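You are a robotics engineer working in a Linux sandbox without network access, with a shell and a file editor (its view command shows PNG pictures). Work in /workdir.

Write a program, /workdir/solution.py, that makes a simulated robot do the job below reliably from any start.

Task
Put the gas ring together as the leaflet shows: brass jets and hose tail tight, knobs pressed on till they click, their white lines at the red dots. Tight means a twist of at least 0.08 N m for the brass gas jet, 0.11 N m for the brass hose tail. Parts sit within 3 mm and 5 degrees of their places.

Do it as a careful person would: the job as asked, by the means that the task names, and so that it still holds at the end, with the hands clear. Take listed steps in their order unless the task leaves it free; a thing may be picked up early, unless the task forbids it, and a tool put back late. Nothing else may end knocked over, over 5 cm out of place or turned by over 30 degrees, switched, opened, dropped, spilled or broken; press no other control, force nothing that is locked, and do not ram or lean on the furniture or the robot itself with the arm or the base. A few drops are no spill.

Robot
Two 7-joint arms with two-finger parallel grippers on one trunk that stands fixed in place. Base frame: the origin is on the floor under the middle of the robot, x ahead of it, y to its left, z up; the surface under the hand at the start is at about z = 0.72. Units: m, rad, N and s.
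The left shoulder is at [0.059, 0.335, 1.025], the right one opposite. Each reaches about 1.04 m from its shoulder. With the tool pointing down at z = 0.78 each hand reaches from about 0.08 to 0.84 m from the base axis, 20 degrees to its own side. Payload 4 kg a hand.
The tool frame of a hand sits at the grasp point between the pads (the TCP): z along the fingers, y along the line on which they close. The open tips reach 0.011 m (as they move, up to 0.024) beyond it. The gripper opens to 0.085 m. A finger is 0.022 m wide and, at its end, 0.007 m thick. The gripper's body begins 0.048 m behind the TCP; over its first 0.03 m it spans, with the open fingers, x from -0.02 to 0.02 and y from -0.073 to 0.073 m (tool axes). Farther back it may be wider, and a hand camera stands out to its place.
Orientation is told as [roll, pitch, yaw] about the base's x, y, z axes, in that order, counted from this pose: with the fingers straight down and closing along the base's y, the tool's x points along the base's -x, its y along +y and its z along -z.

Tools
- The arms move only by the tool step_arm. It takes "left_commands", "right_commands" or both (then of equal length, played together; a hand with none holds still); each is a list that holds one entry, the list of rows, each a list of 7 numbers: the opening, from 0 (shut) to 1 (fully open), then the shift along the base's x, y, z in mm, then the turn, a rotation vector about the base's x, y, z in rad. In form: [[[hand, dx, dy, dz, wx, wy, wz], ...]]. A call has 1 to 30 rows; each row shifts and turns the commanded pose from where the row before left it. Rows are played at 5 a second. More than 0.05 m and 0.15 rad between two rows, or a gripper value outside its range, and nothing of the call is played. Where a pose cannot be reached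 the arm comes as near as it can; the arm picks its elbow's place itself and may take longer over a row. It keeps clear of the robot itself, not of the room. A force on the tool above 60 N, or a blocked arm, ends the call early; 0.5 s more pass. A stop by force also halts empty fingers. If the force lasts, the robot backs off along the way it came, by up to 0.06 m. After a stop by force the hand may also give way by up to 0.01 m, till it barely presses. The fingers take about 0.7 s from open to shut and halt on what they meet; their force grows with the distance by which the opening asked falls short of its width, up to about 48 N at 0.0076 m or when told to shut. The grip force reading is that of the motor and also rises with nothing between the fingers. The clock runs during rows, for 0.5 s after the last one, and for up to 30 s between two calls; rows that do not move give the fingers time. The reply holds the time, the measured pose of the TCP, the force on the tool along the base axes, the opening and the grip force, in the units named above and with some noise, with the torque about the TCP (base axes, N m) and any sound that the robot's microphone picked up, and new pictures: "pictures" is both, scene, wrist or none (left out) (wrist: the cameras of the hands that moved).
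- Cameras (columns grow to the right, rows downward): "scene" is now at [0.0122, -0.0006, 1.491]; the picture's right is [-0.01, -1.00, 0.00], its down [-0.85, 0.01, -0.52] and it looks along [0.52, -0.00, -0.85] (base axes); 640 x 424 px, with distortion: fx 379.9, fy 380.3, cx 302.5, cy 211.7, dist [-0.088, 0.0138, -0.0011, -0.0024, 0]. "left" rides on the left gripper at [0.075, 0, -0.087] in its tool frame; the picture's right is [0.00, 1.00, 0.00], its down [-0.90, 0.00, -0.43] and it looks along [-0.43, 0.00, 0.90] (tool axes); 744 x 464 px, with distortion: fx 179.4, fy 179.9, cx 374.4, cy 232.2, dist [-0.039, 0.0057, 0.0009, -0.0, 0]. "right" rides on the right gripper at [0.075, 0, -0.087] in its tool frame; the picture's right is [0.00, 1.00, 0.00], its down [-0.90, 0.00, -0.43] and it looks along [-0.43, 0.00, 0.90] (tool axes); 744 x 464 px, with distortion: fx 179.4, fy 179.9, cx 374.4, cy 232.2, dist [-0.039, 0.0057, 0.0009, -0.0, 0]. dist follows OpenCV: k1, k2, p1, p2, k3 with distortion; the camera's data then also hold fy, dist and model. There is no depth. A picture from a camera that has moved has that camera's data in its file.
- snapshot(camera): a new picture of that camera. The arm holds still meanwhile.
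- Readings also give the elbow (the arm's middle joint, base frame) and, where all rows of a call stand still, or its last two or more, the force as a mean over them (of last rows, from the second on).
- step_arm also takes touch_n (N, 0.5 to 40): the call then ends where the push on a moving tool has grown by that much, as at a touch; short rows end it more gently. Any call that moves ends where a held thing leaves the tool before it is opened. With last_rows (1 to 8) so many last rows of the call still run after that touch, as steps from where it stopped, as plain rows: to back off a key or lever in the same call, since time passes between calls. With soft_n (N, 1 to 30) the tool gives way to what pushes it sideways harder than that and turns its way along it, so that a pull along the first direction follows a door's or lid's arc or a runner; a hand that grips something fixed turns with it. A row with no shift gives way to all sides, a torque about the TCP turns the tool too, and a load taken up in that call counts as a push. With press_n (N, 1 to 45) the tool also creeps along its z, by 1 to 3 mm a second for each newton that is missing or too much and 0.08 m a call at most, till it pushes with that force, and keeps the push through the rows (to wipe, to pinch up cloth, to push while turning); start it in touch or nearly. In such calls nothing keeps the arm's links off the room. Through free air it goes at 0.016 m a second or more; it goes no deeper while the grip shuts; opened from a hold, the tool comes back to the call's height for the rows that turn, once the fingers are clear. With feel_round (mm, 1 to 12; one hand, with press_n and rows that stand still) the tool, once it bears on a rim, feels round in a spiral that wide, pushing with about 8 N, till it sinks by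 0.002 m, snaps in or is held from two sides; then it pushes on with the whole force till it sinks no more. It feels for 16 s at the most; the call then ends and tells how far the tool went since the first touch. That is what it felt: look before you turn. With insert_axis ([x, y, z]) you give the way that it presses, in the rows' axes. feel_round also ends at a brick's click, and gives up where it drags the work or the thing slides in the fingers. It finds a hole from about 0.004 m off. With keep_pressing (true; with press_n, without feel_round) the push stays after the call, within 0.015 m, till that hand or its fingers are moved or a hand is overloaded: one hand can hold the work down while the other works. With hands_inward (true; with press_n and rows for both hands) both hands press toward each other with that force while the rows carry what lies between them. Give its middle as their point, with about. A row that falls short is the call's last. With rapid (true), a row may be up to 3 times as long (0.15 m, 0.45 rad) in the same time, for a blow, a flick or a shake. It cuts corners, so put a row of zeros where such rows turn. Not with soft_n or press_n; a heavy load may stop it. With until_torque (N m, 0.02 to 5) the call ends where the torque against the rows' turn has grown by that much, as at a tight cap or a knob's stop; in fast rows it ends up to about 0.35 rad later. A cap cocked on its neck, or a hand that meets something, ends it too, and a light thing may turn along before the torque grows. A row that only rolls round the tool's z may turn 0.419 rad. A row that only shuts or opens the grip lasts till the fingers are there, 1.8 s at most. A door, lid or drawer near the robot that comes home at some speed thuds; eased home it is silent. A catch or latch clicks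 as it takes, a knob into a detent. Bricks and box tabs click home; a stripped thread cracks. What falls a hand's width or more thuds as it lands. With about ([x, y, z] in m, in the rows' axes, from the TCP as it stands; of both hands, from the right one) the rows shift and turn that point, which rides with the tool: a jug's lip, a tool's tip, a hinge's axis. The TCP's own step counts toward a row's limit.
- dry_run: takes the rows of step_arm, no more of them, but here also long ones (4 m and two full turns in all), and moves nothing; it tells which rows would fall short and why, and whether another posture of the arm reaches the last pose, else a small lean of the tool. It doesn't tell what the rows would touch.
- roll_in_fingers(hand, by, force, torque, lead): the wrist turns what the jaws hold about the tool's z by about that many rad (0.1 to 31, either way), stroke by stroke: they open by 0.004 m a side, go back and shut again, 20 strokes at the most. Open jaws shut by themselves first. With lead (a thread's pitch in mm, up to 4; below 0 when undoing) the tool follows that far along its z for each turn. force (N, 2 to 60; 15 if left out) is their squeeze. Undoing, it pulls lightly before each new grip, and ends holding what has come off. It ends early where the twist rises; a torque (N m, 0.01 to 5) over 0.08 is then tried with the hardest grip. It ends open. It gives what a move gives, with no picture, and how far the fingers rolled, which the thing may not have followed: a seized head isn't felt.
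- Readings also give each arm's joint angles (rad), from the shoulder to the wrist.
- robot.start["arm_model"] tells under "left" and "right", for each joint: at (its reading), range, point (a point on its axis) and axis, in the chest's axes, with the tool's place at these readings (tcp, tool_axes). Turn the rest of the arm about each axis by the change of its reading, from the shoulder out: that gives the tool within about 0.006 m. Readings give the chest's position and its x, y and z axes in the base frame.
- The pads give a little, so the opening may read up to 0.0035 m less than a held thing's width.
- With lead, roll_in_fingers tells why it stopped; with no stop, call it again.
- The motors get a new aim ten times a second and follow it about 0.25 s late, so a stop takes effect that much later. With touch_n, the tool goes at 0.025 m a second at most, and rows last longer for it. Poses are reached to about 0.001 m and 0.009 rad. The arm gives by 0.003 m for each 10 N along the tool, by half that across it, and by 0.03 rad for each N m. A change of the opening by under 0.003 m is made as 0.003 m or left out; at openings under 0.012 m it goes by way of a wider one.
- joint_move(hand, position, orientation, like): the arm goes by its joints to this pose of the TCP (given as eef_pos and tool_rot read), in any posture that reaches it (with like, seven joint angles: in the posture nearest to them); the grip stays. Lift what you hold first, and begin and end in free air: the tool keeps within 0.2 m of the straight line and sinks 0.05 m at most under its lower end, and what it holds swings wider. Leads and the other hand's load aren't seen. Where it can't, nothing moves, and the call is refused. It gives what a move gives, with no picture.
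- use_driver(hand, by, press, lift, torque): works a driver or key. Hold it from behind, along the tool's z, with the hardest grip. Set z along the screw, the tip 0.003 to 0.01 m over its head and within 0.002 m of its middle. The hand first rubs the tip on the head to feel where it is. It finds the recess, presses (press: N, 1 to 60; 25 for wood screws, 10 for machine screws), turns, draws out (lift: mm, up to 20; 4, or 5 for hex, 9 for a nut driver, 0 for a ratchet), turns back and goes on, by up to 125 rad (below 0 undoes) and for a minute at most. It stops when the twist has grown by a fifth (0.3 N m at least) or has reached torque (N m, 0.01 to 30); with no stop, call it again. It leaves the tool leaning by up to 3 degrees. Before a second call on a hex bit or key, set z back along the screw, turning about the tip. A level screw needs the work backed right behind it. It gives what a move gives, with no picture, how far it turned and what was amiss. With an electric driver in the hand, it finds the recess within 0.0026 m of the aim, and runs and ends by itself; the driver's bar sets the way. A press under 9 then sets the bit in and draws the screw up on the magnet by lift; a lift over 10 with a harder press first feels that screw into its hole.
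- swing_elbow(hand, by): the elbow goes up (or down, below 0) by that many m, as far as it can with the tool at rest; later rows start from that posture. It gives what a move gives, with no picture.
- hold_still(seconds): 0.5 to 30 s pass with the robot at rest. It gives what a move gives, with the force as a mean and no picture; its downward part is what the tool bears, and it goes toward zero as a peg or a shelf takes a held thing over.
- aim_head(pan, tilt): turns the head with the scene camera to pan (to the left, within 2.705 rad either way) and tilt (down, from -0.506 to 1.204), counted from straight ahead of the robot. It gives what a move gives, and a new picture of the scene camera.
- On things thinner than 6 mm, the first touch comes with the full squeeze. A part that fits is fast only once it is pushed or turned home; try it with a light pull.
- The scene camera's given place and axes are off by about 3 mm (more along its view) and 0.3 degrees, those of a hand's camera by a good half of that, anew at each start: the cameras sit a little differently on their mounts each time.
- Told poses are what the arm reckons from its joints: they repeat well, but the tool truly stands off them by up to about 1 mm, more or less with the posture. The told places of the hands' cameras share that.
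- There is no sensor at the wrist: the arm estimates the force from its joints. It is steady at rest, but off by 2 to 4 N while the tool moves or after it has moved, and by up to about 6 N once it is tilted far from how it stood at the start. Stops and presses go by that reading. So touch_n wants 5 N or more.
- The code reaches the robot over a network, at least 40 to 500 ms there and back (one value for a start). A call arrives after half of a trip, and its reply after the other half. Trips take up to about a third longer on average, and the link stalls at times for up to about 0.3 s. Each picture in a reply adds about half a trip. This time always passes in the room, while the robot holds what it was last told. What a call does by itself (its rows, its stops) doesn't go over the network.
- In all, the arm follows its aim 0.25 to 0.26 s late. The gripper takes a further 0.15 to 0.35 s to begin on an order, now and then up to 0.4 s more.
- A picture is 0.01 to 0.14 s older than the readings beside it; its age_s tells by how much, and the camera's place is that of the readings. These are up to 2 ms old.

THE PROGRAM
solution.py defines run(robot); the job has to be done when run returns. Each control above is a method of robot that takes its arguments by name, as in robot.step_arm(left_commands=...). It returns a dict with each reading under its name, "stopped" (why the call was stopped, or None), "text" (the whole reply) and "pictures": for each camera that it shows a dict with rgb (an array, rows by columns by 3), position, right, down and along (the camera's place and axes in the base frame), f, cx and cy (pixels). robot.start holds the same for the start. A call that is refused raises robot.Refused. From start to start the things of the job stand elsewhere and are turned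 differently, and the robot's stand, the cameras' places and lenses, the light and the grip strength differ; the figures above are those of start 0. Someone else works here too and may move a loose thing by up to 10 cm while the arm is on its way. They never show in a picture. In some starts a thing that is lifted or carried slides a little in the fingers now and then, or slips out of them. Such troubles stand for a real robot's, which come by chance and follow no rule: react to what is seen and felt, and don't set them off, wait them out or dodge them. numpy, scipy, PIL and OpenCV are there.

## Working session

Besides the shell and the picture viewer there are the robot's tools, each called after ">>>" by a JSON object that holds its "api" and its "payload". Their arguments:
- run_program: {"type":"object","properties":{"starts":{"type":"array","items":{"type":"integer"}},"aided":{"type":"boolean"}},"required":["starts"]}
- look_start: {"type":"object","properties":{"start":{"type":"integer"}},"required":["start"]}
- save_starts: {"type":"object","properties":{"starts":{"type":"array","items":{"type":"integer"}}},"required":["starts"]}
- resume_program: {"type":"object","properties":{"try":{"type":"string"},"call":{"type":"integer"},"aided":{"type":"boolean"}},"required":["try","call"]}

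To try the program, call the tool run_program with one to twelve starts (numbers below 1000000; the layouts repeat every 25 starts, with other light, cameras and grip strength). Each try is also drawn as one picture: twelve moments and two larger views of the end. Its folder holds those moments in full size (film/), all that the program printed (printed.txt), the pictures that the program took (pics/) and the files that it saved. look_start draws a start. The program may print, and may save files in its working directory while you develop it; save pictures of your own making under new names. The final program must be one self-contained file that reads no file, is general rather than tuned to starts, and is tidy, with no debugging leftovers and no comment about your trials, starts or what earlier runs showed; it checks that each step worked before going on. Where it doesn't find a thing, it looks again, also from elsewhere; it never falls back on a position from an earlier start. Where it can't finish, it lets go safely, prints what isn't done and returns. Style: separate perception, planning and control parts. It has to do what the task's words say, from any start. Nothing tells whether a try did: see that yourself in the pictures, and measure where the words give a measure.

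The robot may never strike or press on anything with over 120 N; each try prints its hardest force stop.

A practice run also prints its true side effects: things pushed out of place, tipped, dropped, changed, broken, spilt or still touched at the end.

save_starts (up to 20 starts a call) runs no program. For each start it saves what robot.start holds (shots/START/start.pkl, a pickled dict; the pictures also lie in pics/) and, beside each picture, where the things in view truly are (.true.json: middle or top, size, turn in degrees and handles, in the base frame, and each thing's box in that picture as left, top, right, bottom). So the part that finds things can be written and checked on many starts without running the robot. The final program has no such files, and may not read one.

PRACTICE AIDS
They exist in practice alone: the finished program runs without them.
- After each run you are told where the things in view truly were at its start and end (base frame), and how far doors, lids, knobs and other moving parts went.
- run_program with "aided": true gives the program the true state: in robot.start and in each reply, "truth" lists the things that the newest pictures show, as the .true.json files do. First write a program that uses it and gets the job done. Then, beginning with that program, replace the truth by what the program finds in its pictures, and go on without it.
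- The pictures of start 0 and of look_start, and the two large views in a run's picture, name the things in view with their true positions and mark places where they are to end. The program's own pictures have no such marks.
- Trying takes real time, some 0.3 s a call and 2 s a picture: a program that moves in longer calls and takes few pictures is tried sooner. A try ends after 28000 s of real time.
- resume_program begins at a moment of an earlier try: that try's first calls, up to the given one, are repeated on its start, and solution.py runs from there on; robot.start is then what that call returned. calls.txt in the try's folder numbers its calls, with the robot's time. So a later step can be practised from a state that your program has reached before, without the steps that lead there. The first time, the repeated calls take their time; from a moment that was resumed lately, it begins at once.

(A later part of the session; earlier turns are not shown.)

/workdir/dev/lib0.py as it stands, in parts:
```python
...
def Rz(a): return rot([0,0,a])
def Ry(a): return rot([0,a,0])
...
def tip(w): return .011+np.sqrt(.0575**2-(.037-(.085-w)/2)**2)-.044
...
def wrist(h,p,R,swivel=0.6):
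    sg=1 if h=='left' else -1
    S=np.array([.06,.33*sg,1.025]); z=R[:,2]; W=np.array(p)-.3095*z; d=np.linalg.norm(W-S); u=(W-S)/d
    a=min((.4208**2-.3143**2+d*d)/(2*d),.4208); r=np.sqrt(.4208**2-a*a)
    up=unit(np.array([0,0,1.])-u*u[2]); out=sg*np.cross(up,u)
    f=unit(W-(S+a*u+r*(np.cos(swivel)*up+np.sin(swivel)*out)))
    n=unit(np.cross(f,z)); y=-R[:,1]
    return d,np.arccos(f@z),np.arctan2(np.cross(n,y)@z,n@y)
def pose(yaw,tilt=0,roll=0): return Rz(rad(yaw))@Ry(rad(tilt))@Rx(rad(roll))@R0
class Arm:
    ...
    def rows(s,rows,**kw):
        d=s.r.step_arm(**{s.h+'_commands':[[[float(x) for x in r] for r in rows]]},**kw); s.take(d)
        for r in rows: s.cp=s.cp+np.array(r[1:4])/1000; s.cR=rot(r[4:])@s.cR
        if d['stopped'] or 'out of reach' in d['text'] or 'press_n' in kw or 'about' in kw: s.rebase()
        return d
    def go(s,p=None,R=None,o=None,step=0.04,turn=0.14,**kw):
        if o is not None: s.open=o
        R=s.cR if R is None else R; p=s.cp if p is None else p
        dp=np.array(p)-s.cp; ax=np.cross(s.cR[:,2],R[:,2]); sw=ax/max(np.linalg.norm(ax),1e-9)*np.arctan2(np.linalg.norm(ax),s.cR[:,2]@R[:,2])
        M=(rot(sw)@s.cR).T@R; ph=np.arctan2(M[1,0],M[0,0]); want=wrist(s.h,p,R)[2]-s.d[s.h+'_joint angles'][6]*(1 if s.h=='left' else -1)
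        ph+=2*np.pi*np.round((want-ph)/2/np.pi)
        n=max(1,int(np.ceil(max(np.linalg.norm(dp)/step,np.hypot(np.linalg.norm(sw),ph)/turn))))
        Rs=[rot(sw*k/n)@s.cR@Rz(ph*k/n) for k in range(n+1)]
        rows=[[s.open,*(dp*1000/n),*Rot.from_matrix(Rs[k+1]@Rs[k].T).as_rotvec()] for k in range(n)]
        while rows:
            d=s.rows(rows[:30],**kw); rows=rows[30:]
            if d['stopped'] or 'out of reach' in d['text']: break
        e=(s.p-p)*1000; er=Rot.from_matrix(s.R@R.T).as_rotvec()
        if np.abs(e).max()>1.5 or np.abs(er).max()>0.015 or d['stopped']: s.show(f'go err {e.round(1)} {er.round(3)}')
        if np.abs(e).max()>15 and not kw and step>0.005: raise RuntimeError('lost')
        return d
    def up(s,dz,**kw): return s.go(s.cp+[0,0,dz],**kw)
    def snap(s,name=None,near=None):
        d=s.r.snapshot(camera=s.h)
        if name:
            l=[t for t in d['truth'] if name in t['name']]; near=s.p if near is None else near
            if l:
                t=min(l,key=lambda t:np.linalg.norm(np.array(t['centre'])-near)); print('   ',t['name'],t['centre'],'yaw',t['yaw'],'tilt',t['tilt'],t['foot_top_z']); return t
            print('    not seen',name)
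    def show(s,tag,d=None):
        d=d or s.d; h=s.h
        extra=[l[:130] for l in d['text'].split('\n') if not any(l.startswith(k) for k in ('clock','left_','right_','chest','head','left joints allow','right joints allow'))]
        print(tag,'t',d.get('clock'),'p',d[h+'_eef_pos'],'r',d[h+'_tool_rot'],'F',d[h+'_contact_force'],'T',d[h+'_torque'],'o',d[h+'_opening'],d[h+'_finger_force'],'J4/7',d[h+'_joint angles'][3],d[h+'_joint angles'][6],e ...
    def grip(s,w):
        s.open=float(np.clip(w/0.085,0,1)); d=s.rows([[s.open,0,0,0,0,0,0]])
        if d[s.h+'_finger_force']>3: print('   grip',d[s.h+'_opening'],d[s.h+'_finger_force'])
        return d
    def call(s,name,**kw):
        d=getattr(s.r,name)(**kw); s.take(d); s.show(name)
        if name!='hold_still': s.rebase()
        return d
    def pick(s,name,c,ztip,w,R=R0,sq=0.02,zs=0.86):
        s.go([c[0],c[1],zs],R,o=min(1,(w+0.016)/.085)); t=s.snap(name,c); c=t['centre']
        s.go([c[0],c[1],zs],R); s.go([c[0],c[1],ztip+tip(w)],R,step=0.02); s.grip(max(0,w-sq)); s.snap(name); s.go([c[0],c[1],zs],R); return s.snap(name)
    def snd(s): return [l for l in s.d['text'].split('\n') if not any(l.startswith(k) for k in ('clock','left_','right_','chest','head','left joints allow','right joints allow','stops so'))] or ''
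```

>>> {"api": "run_program", "payload": {"starts": [2], "aided": true}}

```text
start 2: the program ran to its end; ended at 221 s after 136 calls; force stops 1, the hardest at 60 N; side effects: none; picture: runs/007_start2/film.png
truly, at the start (base frame, m): burner drip ring middle [0.568, 0.418, 0.737], turned -90.0 degrees; burner throat middle [0.791, 0.281, 0.749], turned 66.0 degrees; large flame crown middle [0.675, -0.197, 0.736], turned -90.0 degrees; large burner cap middle [0.576, 0.289, 0.737], turned -3.0 degrees; round pan support middle [0.748, 0.427, 0.763], turned 64.0 degrees; burner drip ring middle [0.552, -0.37, 0.737], turned -93.0 degrees; burner throat middle [0.79, -0.193, 0.749], turned 0.0 degrees; small flame crown middle [0.675, 0.283, 0.736], turned -90.0 degrees; small burner cap middle [0.581, -0.228, 0.737], turned -36.0 degrees; round pan support middle [0.723, -0.319, 0.763], turned -90.0 degrees; brass gas jet middle [0.516, 0.089, 0.739], turned 104.0 degrees; gas ring knob middle [0.52, 0.19, 0.74], turned -25.0 degrees; brass gas jet middle [0.539, -0.112, 0.739], turned -84.0 degrees; gas ring knob middle [0.53, -0.159, 0.74], turned -109.0 degrees; brass hose tail middle [0.543, 0.043, 0.748], turned -90.0 degrees; table gas ring middle [0.693, 0.043, 0.761], turned -90.0 degrees
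truly, at the end (base frame, m): burner drip ring middle [0.568, 0.418, 0.737], turned -90.0 degrees; burner throat middle [0.791, 0.281, 0.749], turned 66.0 degrees; large flame crown middle [0.675, -0.197, 0.736], turned -90.0 degrees; large burner cap middle [0.576, 0.289, 0.737], turned -3.0 degrees; round pan support middle [0.748, 0.427, 0.763], turned 64.0 degrees; burner drip ring middle [0.552, -0.37, 0.737], turned -93.0 degrees; burner throat middle [0.79, -0.193, 0.749], turned 0.0 degrees; small flame crown middle [0.675, 0.283, 0.736], turned -90.0 degrees; small burner cap middle [0.581, -0.228, 0.737], turned -36.0 degrees; round pan support middle [0.723, -0.319, 0.763], turned -90.0 degrees; brass gas jet middle [0.717, 0.14, 0.795], turned 105.0 degrees; gas ring knob middle [0.618, 0.091, 0.786], turned -92.0 degrees; brass gas jet middle [0.539, -0.112, 0.739], turned -84.0 degrees; gas ring knob middle [0.53, -0.159, 0.74], turned -109.0 degrees; brass hose tail middle [0.543, 0.043, 0.748], turned -90.0 degrees; table gas ring middle [0.693, 0.043, 0.761], turned -90.0 degrees
]
    gas ring knob [0.519, 0.19, 0.842] yaw -25.0 tilt 0 [0.832, 0.852]
    gas ring knob [0.619, 0.091, 0.797] yaw -70.0 tilt 0 [0.787, 0.807]
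0.8134 [0.6185 0.0902 0.814 ] [1.0, -0.6, -1.6] 
0.8114 [0.6187 0.0902 0.813 ] [0.7, -0.1, 0.0] 
0.8094 [0.6185 0.0903 0.8128] [-0.6, 0.7, 3.8] 
0.8074 [0.6185 0.0903 0.8128] [-1.6, 1.1, 6.8] 
0.8054 [0.6185 0.0903 0.8127] [-2.7, 1.6, 9.9] 
0.8034 [0.6185 0.0902 0.8127] [-3.6, 2.1, 12.8] 
0.8014 [0.6185 0.0902 0.8127] [-4.9, 2.6, 15.9] 
0.7994 [0.6185 0.0902 0.8127] [-5.9, 3.2, 19.0] 
0.7974 [0.6197 0.0904 0.8117] [-4.1, 3.2, 19.9] 
0.7954 [0.6213 0.0922 0.8075] [-0.5, 4.9, 16.3] 
0.7934 [0.6213 0.0922 0.8075] [-1.8, 5.9, 19.7] 
0.7914 [0.6213 0.0922 0.8075] [-2.8, 6.4, 22.7] 
    gas ring knob [0.622, 0.093, 0.79] yaw -71.0 tilt 31 [0.773, 0.807]
0.331 -0.08 [0.6213 0.0921 0.8075] [-3.1, 5.9, 22.0] 
0.29 -0.06 [0.6214 0.0919 0.8074] [-2.7, 5.9, 22.0] 
0.26 -0.08 [0.6213 0.0917 0.8073] [-2.4, 5.5, 21.3] 
0.222 -0.02 [0.6214 0.0919 0.8073] [-2.2, 5.3, 20.8] 
0.192 -0.03 [0.6213 0.0919 0.8072] [-3.1, 5.6, 20.6] 
0.153 0.03 [0.6211 0.0917 0.807 ] [-2.4, 5.5, 20.0] 
0.117 0.01 [0.6209 0.0916 0.8068] [-2.3, 5.6, 21.3] 
0.076 0.01 [0.62  0.091 0.806] [-2.6, 5.7, 21.2] 
0.045 0.06 [0.62   0.0909 0.805 ] [-3.6, 6.6, 19.5] 
0.009 0.03 [0.619  0.0907 0.8013] [-4.1, 5.8, 15.0] 
    gas ring knob [0.618, 0.091, 0.786] yaw -91.0 tilt 4 [0.775, 0.797]
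0.7894 [0.6189 0.0907 0.8013] [-3.5, 5.3, 16.5] 
0.7874 [0.619  0.0908 0.8011] [-4.5, 5.8, 19.1] 
0.7854 [0.6185 0.0914 0.8005] [-5.9, 6.5, 21.6] ['heard: snap']
0.7834 [0.6186 0.0914 0.8005] [-8.0, 8.0, 25.0] 
0.7814 [0.6189 0.0912 0.7994] [-8.1, 8.0, 26.5] 
0.7794 [0.6195 0.0912 0.7982] [-7.2, 7.8, 27.6] 
0.7774 [0.6203 0.0911 0.7956] [-5.9, 7.8, 25.5] 
0.7965 [0.6217 0.0909 0.7965] [0.1, 1.4, 1.2] ['heard: pop', 'stopped in row 1 (left hand): the force on the tool passed its limit at 60 N (the readings are from after the stop); the commanded pose is now the measured one']
0.7945 [0.6216 0.0909 0.7964] [0.1, 1.3, 4.3] 
0.7925 [0.6217 0.0909 0.7964] [-0.9, 1.9, 7.2] 
0.7905 [0.6217 0.0908 0.7963] [-2.0, 2.5, 10.3] 
0.7885 [0.6218 0.0908 0.7963] [-3.0, 3.1, 13.4] 
    gas ring knob [0.619, 0.091, 0.786] yaw -92.0 tilt 0 [0.776, 0.796]
end t 215.4 p [0.6218, 0.0908, 0.7963] r [-0.002, -0.005, 0.007] F [-3.0, 3.1, 13.4] T [0.11, 0.4, -0.04] o 0.0329 41.8 J4/7 1.161 2.421 ['stops so far: 1, the hardest at 60 N']
    gas ring knob [0.618, 0.091, 0.786] yaw -92.0 tilt 0 [0.776, 0.796]
```

```bash
cd /workdir; cut -c1-260 $(ls -d runs/* | tail -1)/printed.txt | head -42
```

```text
    brass gas jet [0.516, 0.089, 0.739] yaw 104.0 tilt 0 [0.73, 0.748]
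   grip 0.0185 41.6
    brass gas jet [0.516, 0.09, 0.739] yaw 104.0 tilt 0 [0.73, 0.748]
    brass gas jet [0.516, 0.09, 0.842] yaw 104.0 tilt 0 [0.833, 0.851]
go err [-0.3  0.2  2.1] [0.003 0.002 0.002] t 17.9 p [0.7167, 0.1402, 0.8165] r [0.003, 0.002, 0.002] F [0.7, 0.8, 2.6] T [0.05, 0.23, 0.02] o 0.0185 42.5 J4/7 0.677 2.625 
    brass gas jet [0.717, 0.14, 0.798] yaw 105.0 tilt 0 [0.789, 0.807]
roll_in_fingers t 89.8 p [0.7165, 0.1403, 0.8133] r [0.0, -0.008, -0.176] F [0.7, -0.3, 0.2] T [0.12, 0.26, 0.09] o 0.0285 0.0 J4/7 0.714 2.838 ['fingers rolled: 15.882', 'strokes: 6']
    brass gas jet [0.717, 0.14, 0.796] yaw -82.0 tilt 0 [0.787, 0.805]
   grip 0.0189 42.2
-2.054 0.01  | -2.192 -0.04  | -2.334 -0.09  | -2.471 -0.11  |     brass gas jet [0.717, 0.14, 0.795] yaw -115.0 tilt 0 [0.786, 0.804]
-2.616 -0.02  | -2.754 -0.12  | -2.896 -0.13  | -3.03 -0.08  |     brass gas jet [0.717, 0.14, 0.795] yaw -148.0 tilt 0 [0.786, 0.804]
3.107 -0.05  | 3.056 -0.03  | 3.007 -0.01  | 2.962 0.0  |     brass gas jet [0.717, 0.14, 0.795] yaw -165.0 tilt 0 [0.786, 0.804]
2.908 0.03  | 2.857 0.0  | 2.81 -0.04  | 2.756 -0.02  |     brass gas jet [0.717, 0.14, 0.795] yaw -178.0 tilt 0 [0.786, 0.804]
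2.709 -0.03  | 2.661 0.01  | 2.607 0.05  | 2.557 0.05  |     brass gas jet [0.717, 0.14, 0.795] yaw 170.0 tilt 0 [0.786, 0.804]
2.508 -0.03  | 2.458 0.04  | 2.405 0.05  | 2.363 0.06  |     brass gas jet [0.717, 0.14, 0.795] yaw 158.0 tilt 0 [0.786, 0.804]
2.309 0.07  | 2.264 0.07  | 2.208 0.12  | 2.161 0.05  |     brass gas jet [0.717, 0.14, 0.795] yaw 146.0 tilt 0 [0.786, 0.804]
2.107 0.09  | 2.058 0.06  | 2.011 0.07  | 1.958 0.07  |     brass gas jet [0.717, 0.14, 0.795] yaw 133.0 tilt 0 [0.786, 0.804]
1.91 0.01  | 1.862 0.05  | 1.808 0.04  | 1.763 0.01  |     brass gas jet [0.717, 0.14, 0.795] yaw 122.0 tilt 0 [0.786, 0.804]
1.712 0.1  | 1.663 0.14  | 1.615 0.14  | 1.564 0.14  |     brass gas jet [0.717, 0.14, 0.795] yaw 111.0 tilt 0 [0.786, 0.804]
1.513 0.13  | 1.463 0.17  | 1.417 0.25  | 1.374 0.26  |     brass gas jet [0.717, 0.14, 0.795] yaw 104.0 tilt 0 [0.786, 0.804]
1.323 0.21  | 1.271 0.22  | 1.217 0.18  | 1.167 0.14  |     brass gas jet [0.717, 0.14, 0.795] yaw 104.0 tilt 0 [0.786, 0.804]
1.121 0.1  | 1.066 0.12  |     brass gas jet [0.717, 0.14, 0.795] yaw 104.0 tilt 0 [0.786, 0.804]
    gas ring knob [0.52, 0.19, 0.74] yaw -25.0 tilt 0 [0.73, 0.75]
   grip 0.0329 41.6
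    gas ring knob [0.519, 0.19, 0.74] yaw -25.0 tilt 0 [0.73, 0.75]
    gas ring knob [0.519, 0.19, 0.842] yaw -25.0 tilt 0 [0.832, 0.852]
    gas ring knob [0.619, 0.091, 0.797] yaw -70.0 tilt 0 [0.787, 0.807]
0.8134 [0.6185 0.0902 0.814 ] [1.0, -0.6, -1.6] 
0.8114 [0.6187 0.0902 0.813 ] [0.7, -0.1, 0.0] 
0.8094 [0.6185 0.0903 0.8128] [-0.6, 0.7, 3.8] 
0.8074 [0.6185 0.0903 0.8128] [-1.6, 1.1, 6.8] 
0.8054 [0.6185 0.0903 0.8127] [-2.7, 1.6, 9.9] 
0.8034 [0.6185 0.0902 0.8127] [-3.6, 2.1, 12.8] 
0.8014 [0.6185 0.0902 0.8127] [-4.9, 2.6, 15.9] 
0.7994 [0.6185 0.0902 0.8127] [-5.9, 3.2, 19.0] 
0.7974 [0.6197 0.0904 0.8117] [-4.1, 3.2, 19.9] 
0.7954 [0.6213 0.0922 0.8075] [-0.5, 4.9, 16.3] 
0.7934 [0.6213 0.0922 0.8075] [-1.8, 5.9, 19.7] 
0.7914 [0.6213 0.0922 0.8075] [-2.8, 6.4, 22.7] 
    gas ring knob [0.622, 0.093, 0.79] yaw -71.0 tilt 31 [0.773, 0.807]
0.331 -0.08 [0.6213 0.0921 0.8075] [-3.1, 5.9, 22.0] 
0.29 -0.06 [0.6214 0.0919 0.8074] [-2.7, 5.9, 22.0] 
```

```bash
cd /workdir
cat dev/lib0.py > solution.py; cat >> solution.py <<'E'
def views(A,c,top):
    x,y=c
    sg=1 if A.h=='left' else -1
    z=top+0.035
    A.go([A.cp[0],A.cp[1],0.86]); A.go([x-0.01,y,0.86],pose(sg*5),o=1)
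    for dx,dy in ((-0.01,0),(0.05,0)):
        A.go([x+dx,y+dy,z]); A.call('hold_still',seconds=0.5) if 0 else None; A.snap()
    A.go([x+0.02,y-sg*0.1,0.84]); A.snap()
    A.go([x,y,0.86],pose(sg*90))
    A.go([x,y,z]); A.snap(); A.go([x,y,0.86])
def lower(A,name,p,z1,dz=1.0,F=6):
    A.go([p[0],p[1],0.88]); A.go([p[0],p[1],z1],step=0.01); A.snap(name)
    f0=A.d[A.h+'_contact_force'][2]
    for i in range(30):
        A.rows([[A.open,0,0,-2*dz,0,0,0]])
        if A.d[A.h+'_contact_force'][2]-f0>F: break
    A.show('lowered'); A.snap(name)
def run(robot):
    L=Arm(robot,'left'); Rr=Arm(robot,'right')
    B=np.array([0.717,0.140,0])
    L.go([0.6,0.2,0.86],pose(5),o=1)
    for c,top in (((0.52,0.418),0.745),((0.576,0.289),0.745),((0.675,0.283),0.745),((0.543,0.043),0.766),((0.70,0.427),0.80),((0.71,0.281),0.77),((0.66,0.14),0.80)):
        views(L,c,top)
    c=np.array([0.568,0.418,0])
    for roll,r,zt in ((0,0.046,0.738),(20,0.044,0.736),(35,0.043,0.736)):
        # grip the +y side of the dish; fingers point down and inward
        R=pose(0,0,-roll); z=R[:,2]
        L.go([c[0],c[1]+r,0.84],R,o=0.3); t=L.snap('drip',c); c=np.array(t['centre']); c[2]=0
        P=c+[0,r,zt]-z*tip(0.01)
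        L.go(P-z*0.03); L.go(P,step=0.01); L.show('at'); L.grip(0); L.show('shut'); L.snap('drip',c); L.up(0.05,step=0.01); L.snap('drip',c)
        L.go(L.cp+[0.05,0,0]); L.go(L.cp-[0.05,0,0]); L.snap('drip',c)
        L.up(-0.049,step=0.01); L.grip(0.025); L.go(L.cp-z*0.04); L.snap('drip',c)
    L.go([0.6,0.3,0.88],pose(5))
    L.pick('throat',[0.775,0.281,0.75],0.745,0.046,pose(10,-12))
    L.go([0.7,0.2,0.88]); lower(L,'throat',B-[0.002,0,0],0.85)
    L.rows([[0,0,0,0,0,0,0]]*5,press_n=8,feel_round=4,insert_axis=[0,0,-1]); L.show('feel'); L.snap('throat')
    L.grip(0.062); L.up(0.05); L.snap('throat')
    L.pick('small flame',[0.675,0.283,0.74],0.733,0.047,pose(5))
    lower(L,'small flame',B,0.85); L.grip(0.062); L.up(0.05); L.snap('small flame')
    L.pick('large burner cap',[0.576,0.289,0.74],0.734,0.058,pose(5),zs=0.88)
    lower(L,'large burner cap',B,0.86); L.grip(0.074); L.up(0.05); L.snap('large burner cap')
    # support at yaw 64: arms at 109,199,289,19
    a=rad(199); c=np.array([0.748,0.427,0]); g=c+0.052*np.array([np.cos(a),np.sin(a),0])
    L.go(g+[0,0,0.88],pose(19),o=0.3); L.snap('support'); L.go(g+[0,0,0.778+tip(0.005)],step=0.01); L.grip(0); L.snap('support'); L.up(0.12,step=0.02); L.snap('support')
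    a=rad(225); g=B+0.052*np.array([np.cos(a),np.sin(a),0]); L.go([g[0],g[1],L.cp[2]],pose(45)); L.snap('support')
    L.go(g+[0,0,0.778+tip(0.005)+0.04+0.016],step=0.01); L.snap('support'); f0=L.d['left_contact_force'][2]
    for i in range(15):
        L.rows([[0,0,0,-2,0,0,0]])
        if L.d['left_contact_force'][2]-f0>6: break
    L.show('low'); L.snap('support'); L.grip(0.025); L.up(0.06); L.snap('support')
    views(L,(0.66,0.14),0.835)
E
tail -2 runs/007_start2/calls.txt
```

```text
135 220.2 s step_arm
136 220.5 s snapshot
```

>>> {"api": "resume_program", "payload": {"try": "runs/007_start2", "call": 135, "aided": true}}

```text
start 2: the program crashed; ended at 378 s after 117 calls; force stops 1, the hardest at 60 N; side effects: none; picture: runs/008_start2/film.png
truly, at the start (base frame, m): burner drip ring middle [0.568, 0.418, 0.737], turned -90.0 degrees; burner throat middle [0.791, 0.281, 0.749], turned 66.0 degrees; large flame crown middle [0.675, -0.197, 0.736], turned -90.0 degrees; large burner cap middle [0.576, 0.289, 0.737], turned -3.0 degrees; round pan support middle [0.748, 0.427, 0.763], turned 64.0 degrees; burner drip ring middle [0.552, -0.37, 0.737], turned -93.0 degrees; burner throat middle [0.79, -0.193, 0.749], turned 0.0 degrees; small flame crown middle [0.675, 0.283, 0.736], turned -90.0 degrees; small burner cap middle [0.581, -0.228, 0.737], turned -36.0 degrees; round pan support middle [0.723, -0.319, 0.763], turned -90.0 degrees; brass gas jet middle [0.516, 0.089, 0.739], turned 104.0 degrees; gas ring knob middle [0.52, 0.19, 0.74], turned -25.0 degrees; brass gas jet middle [0.539, -0.112, 0.739], turned -84.0 degrees; gas ring knob middle [0.53, -0.159, 0.74], turned -109.0 degrees; brass hose tail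 middle [0.543, 0.043, 0.748], turned -90.0 degrees; table gas ring middle [0.693, 0.043, 0.761], turned -90.0 degrees
truly, at the end (base frame, m): burner drip ring middle [0.57, 0.421, 0.737], turned -88.0 degrees; burner throat middle [0.791, 0.281, 0.749], turned 66.0 degrees; large flame crown middle [0.675, -0.197, 0.736], turned -90.0 degrees; large burner cap middle [0.576, 0.289, 0.737], turned -3.0 degrees; round pan support middle [0.748, 0.427, 0.763], turned 64.0 degrees; burner drip ring middle [0.552, -0.37, 0.737], turned -93.0 degrees; burner throat middle [0.79, -0.193, 0.749], turned 0.0 degrees; small flame crown middle [0.675, 0.283, 0.736], turned -90.0 degrees; small burner cap middle [0.581, -0.228, 0.737], turned -36.0 degrees; round pan support middle [0.723, -0.319, 0.763], turned -90.0 degrees; brass gas jet middle [0.717, 0.14, 0.795], turned 105.0 degrees; gas ring knob middle [0.618, 0.091, 0.786], turned -92.0 degrees; brass gas jet middle [0.539, -0.112, 0.739], turned -84.0 degrees; gas ring knob middle [0.53, -0.159, 0.74], turned -109.0 degrees; brass hose tail middle [0.543, 0.043, 0.748], turned -90.0 degrees; gas ring board middle [0.655, 0.043, 0.725], turned -90.0 degrees
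.62, 0.16, 0.01] o 0.0081 41.9 J4/7 1.408 -2.117 ['stops so far: 1, the hardest at 60 N']
    burner drip ring [0.57, 0.421, 0.738] yaw -88.0 tilt 0 [0.73, 0.745]
go err [ 1.2  3.4 -2.9] [ 0.002 -0.006 -0.003] t 367.4 p [0.5702, 0.4728, 0.8061] r [-0.347, -0.006, -0.003] F [-0.1, 0.4, -0.6] T [0.06, -0.22, -0.07] o 0.0056 39.9 J4/7 1.398 -2.161 ['stops so far: 1, the hardest at 60 N']
    burner drip ring [0.569, 0.424, 0.772] yaw -88.0 tilt 18 [0.749, 0.795]
go err [ 1.1  3.7 -3.4] [ 0.002  0.003 -0.002] t 369.1 p [0.6201, 0.4731, 0.8056] r [-0.347, 0.003, -0.002] F [1.3, -0.2, -1.2] T [-0.02, 0.12, -0.1] o 0.0056 39.3 J4/7 1.176 -2.285 ['stops so far: 1, the hardest at 60 N']
go err [ 1.2  2.7 -3.1] [ 0.002  0.002 -0.002] t 370.5 p [0.5702, 0.4721, 0.8059] r [-0.347, 0.002, -0.002] F [1.4, 0.2, -1.1] T [-0.09, 0.18, -0.18] o 0.0056 40.2 J4/7 1.393 -2.171 ['stops so far: 1, the hardest at 60 N']
    burner drip ring [0.569, 0.424, 0.772] yaw -88.0 tilt 18 [0.749, 0.795]
go err [ 1.8  4.2 -0.1] [-0.012 -0.002 -0.   ] t 372.9 p [0.5708, 0.4736, 0.7599] r [-0.361, -0.002, 0.0] F [2.0, 1.2, 3.1] T [-0.48, 0.1, -0.12] o 0.0078 41.7 J4/7 1.4 -2.121 ['stops so far: 1, the hardest at 60 N']
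go err [ 1.1  2.9 -2.6] [ 0.002 -0.    -0.002] t 376.4 p [0.5701, 0.486, 0.795] r [-0.347, 0.0, -0.002] F [1.2, 0.8, -1.3] T [-0.2, -0.07, -0.04] o 0.0248 0.1 J4/7 1.374 -2.152 ['stops so far: 1, the hardest at 60 N']
    burner drip ring [0.57, 0.421, 0.737] yaw -88.0 tilt 0 [0.73, 0.745]
go err [  3.5   1.2 -23.5] [ 0.135 -0.006 -0.017] t 378.1 p [0.5725, 0.4612, 0.8165] r [-0.476, -0.005, -0.017] F [2.4, -0.3, 1.0] T [0.16, 0.22, -0.14] o 0.0248 0.1 J4/7 1.328 -2.149 ['the left forearm leant on something, up to 32 N', 'stops so far: 2, the hardest at 60 N', 'stopped in row 2 (left hand): the arm was blocked; the commanded pose is now the measured one']
Traceback (most recent call last):
  File "solution.py", line 97, in run
    L.go([c[0],c[1]+r,0.84],R,o=0.3); t=L.snap('drip',c); c=np.array(t['centre']); c[2]=0
    ~~~~^^^^^^^^^^^^^^^^^^^^^^^^^^^^
  File "solution.py", line 44, in go
    if np.abs(e).max()>15 and not kw and step>0.005: raise RuntimeError('lost')
                                                     ^^^^^^^^^^^^^^^^^^^^^^^^^^
RuntimeError: lost
```

```bash
cd /workdir; cut -c1-250 runs/008_start2/printed.txt | sed "s/\['stops so far: 1, the hardest at 60 N'\]//" | awk 'NR<8 || (NR>38 && NR<72)'; ls runs/008_start2/pics/*png | wc -l
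```

```text
go err [ 1.2  0.9 -1.7] [ 0.008 -0.002 -0.003] t 272.4 p [0.5342, 0.0439, 0.8583] r [0.008, -0.003, 0.084] F [3.0, 0.2, 0.8] T [0.07, 0.4, 0.01] o 0.0851 0.1 J4/7 1.358 2.162 
go err [ 1.1  0.6 -1.8] [ 0.007  0.003 -0.   ] t 275.3 p [0.5941, 0.0436, 0.7992] r [0.007, 0.002, 0.087] F [1.6, 1.2, -0.5] T [-0.11, 0.14, 0.0] o 0.0851 0.1 J4/7 1.168 2.25 
go err [ 1.   1.6 -0.9] [ 0.011 -0.002  0.002] t 277.3 p [0.564, -0.0554, 0.8391] r [0.011, -0.003, 0.089] F [3.7, 0.5, -0.6] T [-0.1, 0.56, 0.0] o 0.0851 0.0 J4/7 0.983 2.142 
go err [ 1.3  1.6 -1.4] [-0.002  0.004 -0.   ] t 287.7 p [0.6913, 0.4286, 0.8586] r [-0.002, 0.004, 0.087] F [2.1, -0.1, -0.2] T [0.03, 0.23, -0.04] o 0.0851 0.1 J4/7 0.932 2.944 
go err [ 1.3  1.  -1.6] [0.002 0.002 0.004] t 288.8 p [0.6913, 0.428, 0.8334] r [0.002, 0.002, 0.091] F [0.9, -0.5, 0.6] T [0.14, 0.19, -0.09] o 0.0851 0.1 J4/7 0.965 2.927 
go err [ 2.1  0.4 -1.9] [ 0.002  0.002 -0.005] t 290.9 p [0.7521, 0.4274, 0.8331] r [0.002, 0.002, 0.082] F [1.7, 0.2, -0.9] T [-0.06, 0.19, -0.01] o 0.0851 0.2 J4/7 0.529 3.044 
go err [ 1.3  0.7 -1.8] [ 0.009 -0.004 -0.001] t 292.8 p [0.7213, 0.3277, 0.8382] r [0.009, -0.005, 0.086] F [1.2, -0.2, -0.3] T [-0.03, 0.11, -0.09] o 0.0851 0.0 J4/7 0.833 2.812 
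    burner drip ring [0.568, 0.43, 0.759] yaw -89.0 tilt 36 [0.724, 0.795]
go err [1.7 0.6 0.6] [-0.    -0.002 -0.003] t 345.5 p [0.5697, 0.4646, 0.7641] r [0.0, -0.002, -0.003] F [-0.1, 1.7, 7.6] T [-0.38, 0.08, -0.15] o 0.0078 42.1 J4/7 1.536 2.84 
go err [ 1.4  1.3 -2.1] [ 0.002 -0.    -0.004] t 349.0 p [0.5694, 0.4653, 0.8014] r [0.002, 0.0, -0.004] F [0.6, 0.6, -1.5] T [-0.13, 0.22, -0.19] o 0.0252 0.2 J4/7 1.518 2.869 
    burner drip ring [0.569, 0.417, 0.737] yaw -89.0 tilt 0 [0.73, 0.745]
go err [ 0.9  3.3 -3.2] [ 0.007 -0.003  0.002] t 360.1 p [0.5689, 0.4653, 0.8368] r [-0.342, -0.003, 0.002] F [1.4, -0.9, -0.6] T [0.18, 0.15, 0.04] o 0.0252 0.0 J4/7 1.398 -2.21 
    burner drip ring [0.569, 0.417, 0.737] yaw -89.0 tilt 0 [0.73, 0.745]
go err [ 1.3  3.4 -2.8] [ 0.003 -0.004 -0.002] t 361.8 p [0.5703, 0.483, 0.7844] r [-0.346, -0.004, -0.002] F [-0.4, 1.8, -0.7] T [-0.47, -0.08, -0.01] o 0.0252 0.1 J4/7 1.386 -2.143 
go err [ 1.4  4.  -0.7] [ 0.009 -0.005 -0.001] t 363.3 p [0.5704, 0.4734, 0.7583] r [-0.34, -0.005, -0.001] F [1.6, 2.1, 2.2] T [-0.24, 0.33, -0.02] o 0.0252 0.1 J4/7 1.415 -2.124 
at t 363.3 p [0.5704, 0.4734, 0.7583] r [-0.34, -0.005, -0.001] F [1.6, 2.1, 2.2] T [-0.24, 0.33, -0.02] o 0.0252 0.1 J4/7 1.415 -2.124 
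   grip 0.0081 41.9
shut t 364.9 p [0.5706, 0.472, 0.7576] r [-0.359, -0.005, -0.003] F [0.4, 0.0, 1.7] T [-0.62, 0.16, 0.01] o 0.0081 41.9 J4/7 1.408 -2.117 
    burner drip ring [0.57, 0.421, 0.738] yaw -88.0 tilt 0 [0.73, 0.745]
go err [ 1.2  3.4 -2.9] [ 0.002 -0.006 -0.003] t 367.4 p [0.5702, 0.4728, 0.8061] r [-0.347, -0.006, -0.003] F [-0.1, 0.4, -0.6] T [0.06, -0.22, -0.07] o 0.0056 39.9 J4/7 1.398 -2.161 
    burner drip ring [0.569, 0.424, 0.772] yaw -88.0 tilt 18 [0.749, 0.795]
go err [ 1.1  3.7 -3.4] [ 0.002  0.003 -0.002] t 369.1 p [0.6201, 0.4731, 0.8056] r [-0.347, 0.003, -0.002] F [1.3, -0.2, -1.2] T [-0.02, 0.12, -0.1] o 0.0056 39.3 J4/7 1.176 -2.285 
go err [ 1.2  2.7 -3.1] [ 0.002  0.002 -0.002] t 370.5 p [0.5702, 0.4721, 0.8059] r [-0.347, 0.002, -0.002] F [1.4, 0.2, -1.1] T [-0.09, 0.18, -0.18] o 0.0056 40.2 J4/7 1.393 -2.171 
    burner drip ring [0.569, 0.424, 0.772] yaw -88.0 tilt 18 [0.749, 0.795]
go err [ 1.8  4.2 -0.1] [-0.012 -0.002 -0.   ] t 372.9 p [0.5708, 0.4736, 0.7599] r [-0.361, -0.002, 0.0] F [2.0, 1.2, 3.1] T [-0.48, 0.1, -0.12] o 0.0078 41.7 J4/7 1.4 -2.121 
go err [ 1.1  2.9 -2.6] [ 0.002 -0.    -0.002] t 376.4 p [0.5701, 0.486, 0.795] r [-0.347, 0.0, -0.002] F [1.2, 0.8, -1.3] T [-0.2, -0.07, -0.04] o 0.0248 0.1 J4/7 1.374 -2.152 
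    burner drip ring [0.57, 0.421, 0.737] yaw -88.0 tilt 0 [0.73, 0.745]
go err [  3.5   1.2 -23.5] [ 0.135 -0.006 -0.017] t 378.1 p [0.5725, 0.4612, 0.8165] r [-0.476, -0.005, -0.017] F [2.4, -0.3, 1.0] T [0.16, 0.22, -0.14] o 0.0248 0.1 J4/7 1.328 -2.149 ['the left forearm leant on something, up to 32 N', 'stops so far:
Traceback (most recent call last):
  File "solution.py", line 97, in run
    L.go([c[0],c[1]+r,0.84],R,o=0.3); t=L.snap('drip',c); c=np.array(t['centre']); c[2]=0
    ~~~~^^^^^^^^^^^^^^^^^^^^^^^^^^^^
  File "solution.py", line 44, in go
    if np.abs(e).max()>15 and not kw and step>0.005: raise RuntimeError('lost')
                                                     ^^^^^^^^^^^^^^^^^^^^^^^^^^
RuntimeError: lost
38
```

View /workdir/runs/008_start2/film.png

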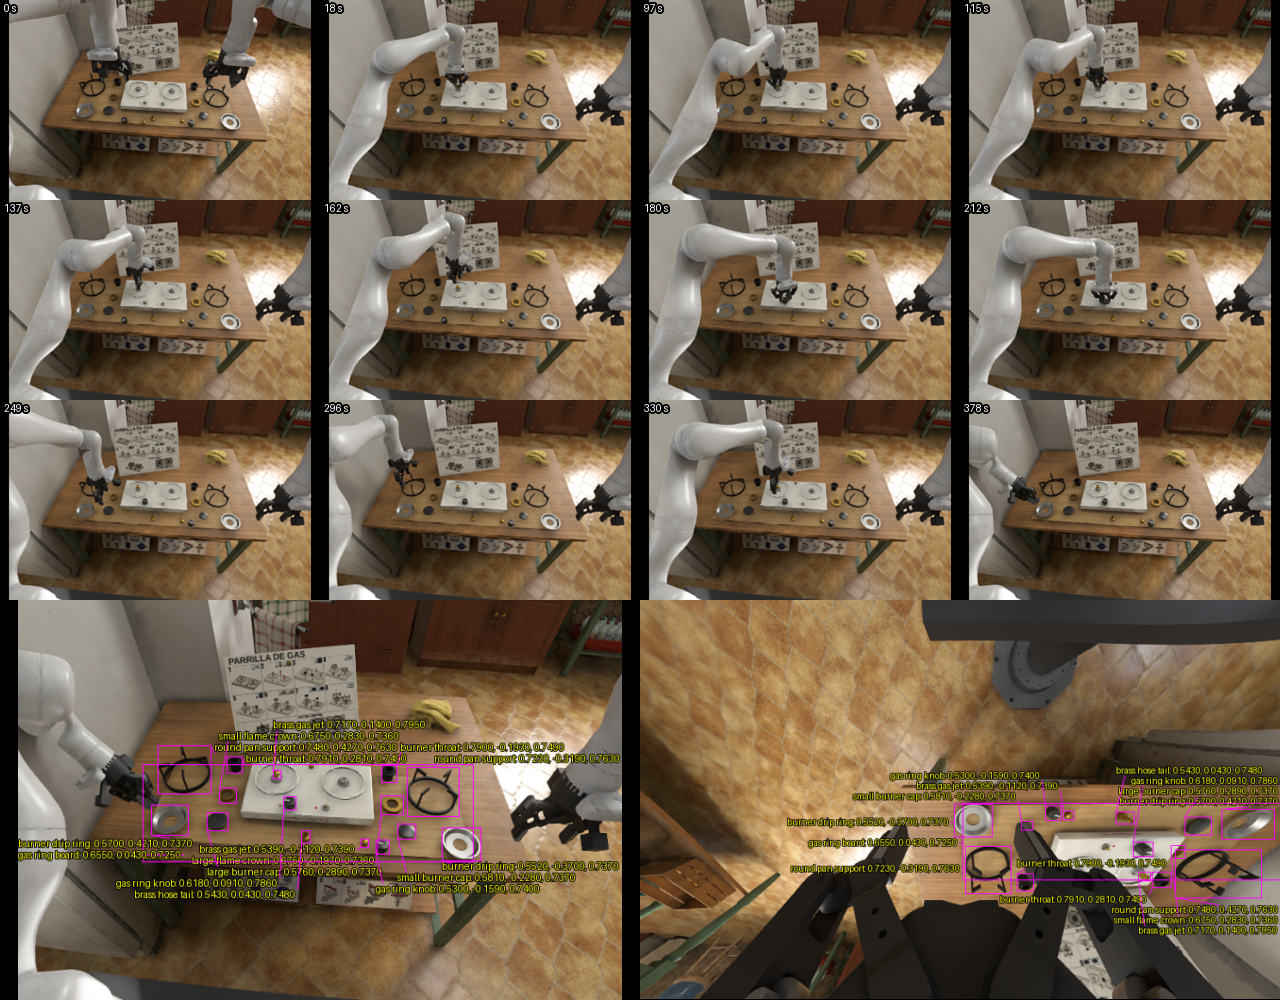

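```bash
cd /workdir
python3 - <<'E'
s=open('/workdir/dev/lib0.py').read()
s=s.replace("        if np.abs(e).max()>1.5 or","""        if fix and not d['stopped'] and 1.0<np.linalg.norm(e)<8:
            s.cp=s.p.copy(); return s.go(p,R,fix=False)
        if np.abs(e).max()>1.5 or""").replace("turn=0.14,**kw","turn=0.14,fix=True,**kw")
s=s.replace("'left joints allow','right joints allow'))]\n        print","'left joints allow','right joints allow','stops so'))]\n        print")
open('/workdir/dev/lib0.py','w').write(s)
t=open('/workdir/solution.py').read()
t=t[t.index('def views'):]
a=t.index("    L.go([0.6,0.2,0.86]"); b=t.index("    L.go([0.6,0.3,0.88]")
t=t[:a]+'''    L.go([0.6,0.2,0.86],pose(5),o=1)
    c=np.array([0.568,0.418,0]); u=np.array([-1.,0,0])
    R=Ry(-rad(38))@pose(90); z=R[:,2]
    L.go(c+u*0.08+[0,0,0.82],R,o=0.2); t=L.snap('drip',c); c=np.array(t['centre']); c[2]=0
    P=c+u*0.0445+[0,0,0.7405]-z*tip(0.01)
    L.go(P-z*0.03); L.snap(); L.go(P,step=0.01); L.show('at'); L.grip(0); L.show('shut'); L.snap('drip',c); L.up(0.1,step=0.02); t=L.snap('drip',c)
    off=L.p-np.array(t['centre']); print(off)
    Q=Rz(rad(-25)); L.go(B+Q@off+[0,0,0.84],Q@R); L.snap('drip',B)
    L.go(B+Q@off+[0,0,0.7775+0.008],step=0.01); L.snap('drip',B); f0=L.d['left_contact_force'][2]
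    for i in range(10):
        L.rows([[0,0,0,-1.5,0,0,0]]); print(L.p,L.d['left_contact_force'])
        if L.d['left_contact_force'][2]-f0>4: break
    L.snap('drip',B); L.grip(0.016); L.show('open'); L.snap('drip',B); L.go(L.cp-L.cR[:,2]*0.04); L.snap('drip',B)
    L.up(0.05)
'''+t[b:]
t=t.replace("lower(L,'throat',B-[0.002,0,0],0.85)","lower(L,'throat',B-[0.002,0,0],0.835)")
open('/workdir/solution.py','w').write(s+t)
E
```

```text
(no output)
```

>>> {"api": "resume_program", "payload": {"try": "runs/007_start2", "call": 135, "aided": true}}

```text
start 2: the program ran to its end; ended at 441 s after 174 calls; force stops 0; side effects: none; picture: runs/009_start2/film.png
truly, at the start (base frame, m): burner drip ring middle [0.568, 0.418, 0.737], turned -90.0 degrees; burner throat middle [0.791, 0.281, 0.749], turned 66.0 degrees; large flame crown middle [0.675, -0.197, 0.736], turned -90.0 degrees; large burner cap middle [0.576, 0.289, 0.737], turned -3.0 degrees; round pan support middle [0.748, 0.427, 0.763], turned 64.0 degrees; burner drip ring middle [0.552, -0.37, 0.737], turned -93.0 degrees; burner throat middle [0.79, -0.193, 0.749], turned 0.0 degrees; small flame crown middle [0.675, 0.283, 0.736], turned -90.0 degrees; small burner cap middle [0.581, -0.228, 0.737], turned -36.0 degrees; round pan support middle [0.723, -0.319, 0.763], turned -90.0 degrees; brass gas jet middle [0.516, 0.089, 0.739], turned 104.0 degrees; gas ring knob middle [0.52, 0.19, 0.74], turned -25.0 degrees; brass gas jet middle [0.539, -0.112, 0.739], turned -84.0 degrees; gas ring knob middle [0.53, -0.159, 0.74], turned -109.0 degrees; brass hose tail middle [0.543, 0.043, 0.748], turned -90.0 degrees; table gas ring middle [0.693, 0.043, 0.761],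 turned -90.0 degrees
truly, at the end (base frame, m): burner drip ring middle [0.717, 0.139, 0.779], turned -115.0 degrees; burner throat middle [0.718, 0.139, 0.795], turned 61.0 degrees; large flame crown middle [0.675, -0.197, 0.736], turned -90.0 degrees; large burner cap middle [0.716, 0.14, 0.822], turned -3.0 degrees; round pan support middle [0.716, 0.139, 0.805], turned 85.0 degrees; burner drip ring middle [0.552, -0.37, 0.737], turned -93.0 degrees; burner throat middle [0.79, -0.193, 0.749], turned 0.0 degrees; small flame crown middle [0.717, 0.14, 0.815], turned -90.0 degrees; small burner cap middle [0.581, -0.228, 0.737], turned -36.0 degrees; round pan support middle [0.723, -0.319, 0.763], turned -90.0 degrees; gas ring knob middle [0.618, 0.091, 0.786], turned -92.0 degrees; brass gas jet middle [0.539, -0.112, 0.739], turned -84.0 degrees; gas ring knob middle [0.53, -0.159, 0.74], turned -109.0 degrees; brass hose tail middle [0.543, 0.043, 0.748], turned -90.0 degrees; table gas ring middle [0.693, 0.043, 0.761], turned -90.0 degrees; gas ring board middle [0.655, 0.043, 0.725], turned -90.0 degrees
.0, 0.2, 0.14] o 0.0451 41.6 J4/7 1.051 2.313 ['the left tool went since the first touch: [0.0015, -0.0002, -0.0006]']
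    burner throat [0.718, 0.139, 0.795] yaw 61.0 tilt 1 [0.776, 0.814]
    burner throat [0.718, 0.139, 0.795] yaw 61.0 tilt 0 [0.776, 0.814]
go err [ 0.   1.6 -0.3] [-0.008 -0.008 -0.001] t 321.0 p [0.675, 0.2846, 0.8597] r [-0.009, -0.007, 0.086] F [1.3, 0.8, -0.4] T [-0.06, 0.13, 0.02] o 0.0625 0.1 J4/7 1.075 2.646 
    small flame crown [0.675, 0.283, 0.736] yaw -90.0 tilt 0 [0.73, 0.742]
   grip 0.0466 41.7
    small flame crown [0.675, 0.283, 0.736] yaw -90.0 tilt 0 [0.73, 0.742]
    small flame crown [0.675, 0.283, 0.842] yaw -90.0 tilt 0 [0.836, 0.848]
    small flame crown [0.717, 0.14, 0.832] yaw -90.0 tilt 0 [0.826, 0.838]
lowered t 349.0 p [0.7171, 0.14, 0.8334] r [-0.009, -0.009, 0.086] F [-1.4, 1.8, 6.9] T [-0.03, 0.16, -0.13] o 0.0466 41.7 J4/7 0.689 2.559 
    small flame crown [0.717, 0.14, 0.815] yaw -90.0 tilt 0 [0.809, 0.821]
    small flame crown [0.717, 0.14, 0.815] yaw -90.0 tilt 0 [0.809, 0.821]
    large burner cap [0.576, 0.289, 0.737] yaw -3.0 tilt 0 [0.73, 0.745]
   grip 0.0573 41.9
    large burner cap [0.576, 0.289, 0.738] yaw -3.0 tilt 0 [0.73, 0.745]
    large burner cap [0.575, 0.289, 0.864] yaw -3.0 tilt 0 [0.856, 0.872]
    large burner cap [0.716, 0.139, 0.843] yaw -3.0 tilt 0 [0.835, 0.851]
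lowered t 387.2 p [0.7167, 0.1399, 0.839] r [-0.005, -0.009, 0.087] F [-0.2, 1.4, 6.2] T [0.06, 0.24, -0.08] o 0.0573 41.7 J4/7 0.682 2.562 
    large burner cap [0.716, 0.14, 0.823] yaw -3.0 tilt 0 [0.815, 0.83]
    large burner cap [0.716, 0.14, 0.822] yaw -3.0 tilt 0 [0.815, 0.83]
    round pan support [0.748, 0.427, 0.763] yaw 64.0 tilt 0 [0.73, 0.796]
   grip 0.0059 40.3
    round pan support [0.748, 0.426, 0.763] yaw 64.0 tilt 0 [0.73, 0.796]
    round pan support [0.748, 0.426, 0.883] yaw 64.0 tilt 1 [0.849, 0.916]
    round pan support [0.718, 0.141, 0.883] yaw 90.0 tilt 0 [0.849, 0.916]
    round pan support [0.718, 0.14, 0.82] yaw 90.0 tilt 1 [0.786, 0.854]
low t 419.5 p [0.6809, 0.1029, 0.8443] r [-0.009, -0.009, 0.785] F [2.5, -0.6, 3.9] T [0.18, 0.25, 0.03] o 0.0059 40.6 J4/7 0.843 1.799 
    round pan support [0.718, 0.14, 0.805] yaw 90.0 tilt 0 [0.772, 0.838]
    round pan support [0.717, 0.14, 0.805] yaw 90.0 tilt 0 [0.772, 0.838]
go err [3.2 3.4 9. ] [ 0.004 -0.014 -0.001] t 433.3 p [0.6832, 0.0434, 0.849] r [0.003, -0.014, 0.086] F [4.9, 6.2, 9.6] T [0.21, 0.29, -0.2] o 0.0855 0.3 J4/7 0.649 2.426
```

```bash
cd /workdir; cut -c1-230 $(ls -d runs/* | tail -1)/printed.txt | head -50
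```

```text
    burner drip ring [0.568, 0.418, 0.737] yaw -90.0 tilt 0 [0.73, 0.745]
at t 230.6 p [0.5091, 0.4192, 0.7598] r [-0.66, -0.002, 1.573] F [3.4, -0.5, 0.0] T [0.07, 0.44, -0.11] o 0.017 0.2 J4/7 2.431 1.557 
   grip 0.0059 40.5
shut t 232.0 p [0.5091, 0.419, 0.7597] r [-0.66, -0.002, 1.571] F [3.7, -0.6, 0.0] T [0.1, 0.43, -0.12] o 0.0059 40.5 J4/7 2.431 1.557 
    burner drip ring [0.568, 0.418, 0.738] yaw -89.0 tilt 1 [0.73, 0.746]
    burner drip ring [0.567, 0.418, 0.837] yaw -89.0 tilt 1 [0.829, 0.845]
[-0.0589 -0.0002  0.0229]
    burner drip ring [0.717, 0.141, 0.841] yaw -114.0 tilt 0 [0.833, 0.849]
    burner drip ring [0.717, 0.139, 0.787] yaw -114.0 tilt 0 [0.779, 0.794]
[0.6635 0.1648 0.8073] [1.1, 0.0, -1.7]
[0.6634 0.1648 0.8063] [0.9, -0.1, -1.6]
[0.6636 0.1647 0.8048] [1.1, -0.3, -2.4]
[0.6635 0.1644 0.8031] [1.5, 0.4, -1.9]
[0.6636 0.1644 0.802 ] [1.5, 0.4, -1.8]
[0.6641 0.1648 0.802 ] [0.8, 0.1, 1.3]
[0.664  0.1648 0.8019] [1.5, -0.4, 2.2]
    burner drip ring [0.717, 0.139, 0.78] yaw -115.0 tilt 0 [0.772, 0.787]
open t 252.9 p [0.6644, 0.1652, 0.8039] r [-0.665, -0.007, 1.129] F [1.8, -1.3, 1.9] T [-0.01, 0.07, -0.03] o 0.0155 0.1 J4/7 1.881 1.506 
    burner drip ring [0.717, 0.139, 0.779] yaw -115.0 tilt 0 [0.772, 0.787]
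    burner drip ring [0.717, 0.139, 0.779] yaw -115.0 tilt 0 [0.772, 0.787]
    burner throat [0.791, 0.281, 0.749] yaw 66.0 tilt 0 [0.73, 0.768]
   grip 0.0455 41.9
    burner throat [0.791, 0.281, 0.749] yaw 66.0 tilt 0 [0.73, 0.768]
    burner throat [0.792, 0.282, 0.843] yaw 66.0 tilt 0 [0.824, 0.862]
    burner throat [0.716, 0.139, 0.818] yaw 66.0 tilt 0 [0.799, 0.837]
lowered t 293.8 p [0.7157, 0.1395, 0.8129] r [0.002, -0.213, 0.173] F [1.7, 1.9, 5.6] T [0.07, 0.32, -0.03] o 0.0455 41.8 J4/7 1.072 2.244 
    burner throat [0.716, 0.14, 0.795] yaw 66.0 tilt 0 [0.776, 0.814]
feel t 311.4 p [0.7174, 0.1392, 0.8122] r [0.007, -0.202, 0.119] F [-7.8, 8.7, 8.6] T [0.0, 0.2, 0.14] o 0.0451 41.6 J4/7 1.051 2.313 ['the left tool went since the first touch: [0.0015, -0.0002, -0.0006]']
    burner throat [0.718, 0.139, 0.795] yaw 61.0 tilt 1 [0.776, 0.814]
    burner throat [0.718, 0.139, 0.795] yaw 61.0 tilt 0 [0.776, 0.814]
go err [ 0.   1.6 -0.3] [-0.008 -0.008 -0.001] t 321.0 p [0.675, 0.2846, 0.8597] r [-0.009, -0.007, 0.086] F [1.3, 0.8, -0.4] T [-0.06, 0.13, 0.02] o 0.0625 0.1 J4/7 1.075 2.646 
    small flame crown [0.675, 0.283, 0.736] yaw -90.0 tilt 0 [0.73, 0.742]
   grip 0.0466 41.7
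    small flame crown [0.675, 0.283, 0.736] yaw -90.0 tilt 0 [0.73, 0.742]
    small flame crown [0.675, 0.283, 0.842] yaw -90.0 tilt 0 [0.836, 0.848]
    small flame crown [0.717, 0.14, 0.832] yaw -90.0 tilt 0 [0.826, 0.838]
lowered t 349.0 p [0.7171, 0.14, 0.8334] r [-0.009, -0.009, 0.086] F [-1.4, 1.8, 6.9] T [-0.03, 0.16, -0.13] o 0.0466 41.7 J4/7 0.689 2.559 
    small flame crown [0.717, 0.14, 0.815] yaw -90.0 tilt 0 [0.809, 0.821]
    small flame crown [0.717, 0.14, 0.815] yaw -90.0 tilt 0 [0.809, 0.821]
    large burner cap [0.576, 0.289, 0.737] yaw -3.0 tilt 0 [0.73, 0.745]
   grip 0.0573 41.9
    large burner cap [0.576, 0.289, 0.738] yaw -3.0 tilt 0 [0.73, 0.745]
    large burner cap [0.575, 0.289, 0.864] yaw -3.0 tilt 0 [0.856, 0.872]
    large burner cap [0.716, 0.139, 0.843] yaw -3.0 tilt 0 [0.835, 0.851]
lowered t 387.2 p [0.7167, 0.1399, 0.839] r [-0.005, -0.009, 0.087] F [-0.2, 1.4, 6.2] T [0.06, 0.24, -0.08] o 0.0573 41.7 J4/7 0.682 2.562 
    large burner cap [0.716, 0.14, 0.823] yaw -3.0 tilt 0 [0.815, 0.83]
    large burner cap [0.716, 0.14, 0.822] yaw -3.0 tilt 0 [0.815, 0.83]
    round pan support [0.748, 0.427, 0.763] yaw 64.0 tilt 0 [0.73, 0.796]
   grip 0.0059 40.3
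    round pan support [0.748, 0.426, 0.763] yaw 64.0 tilt 0 [0.73, 0.796]
```

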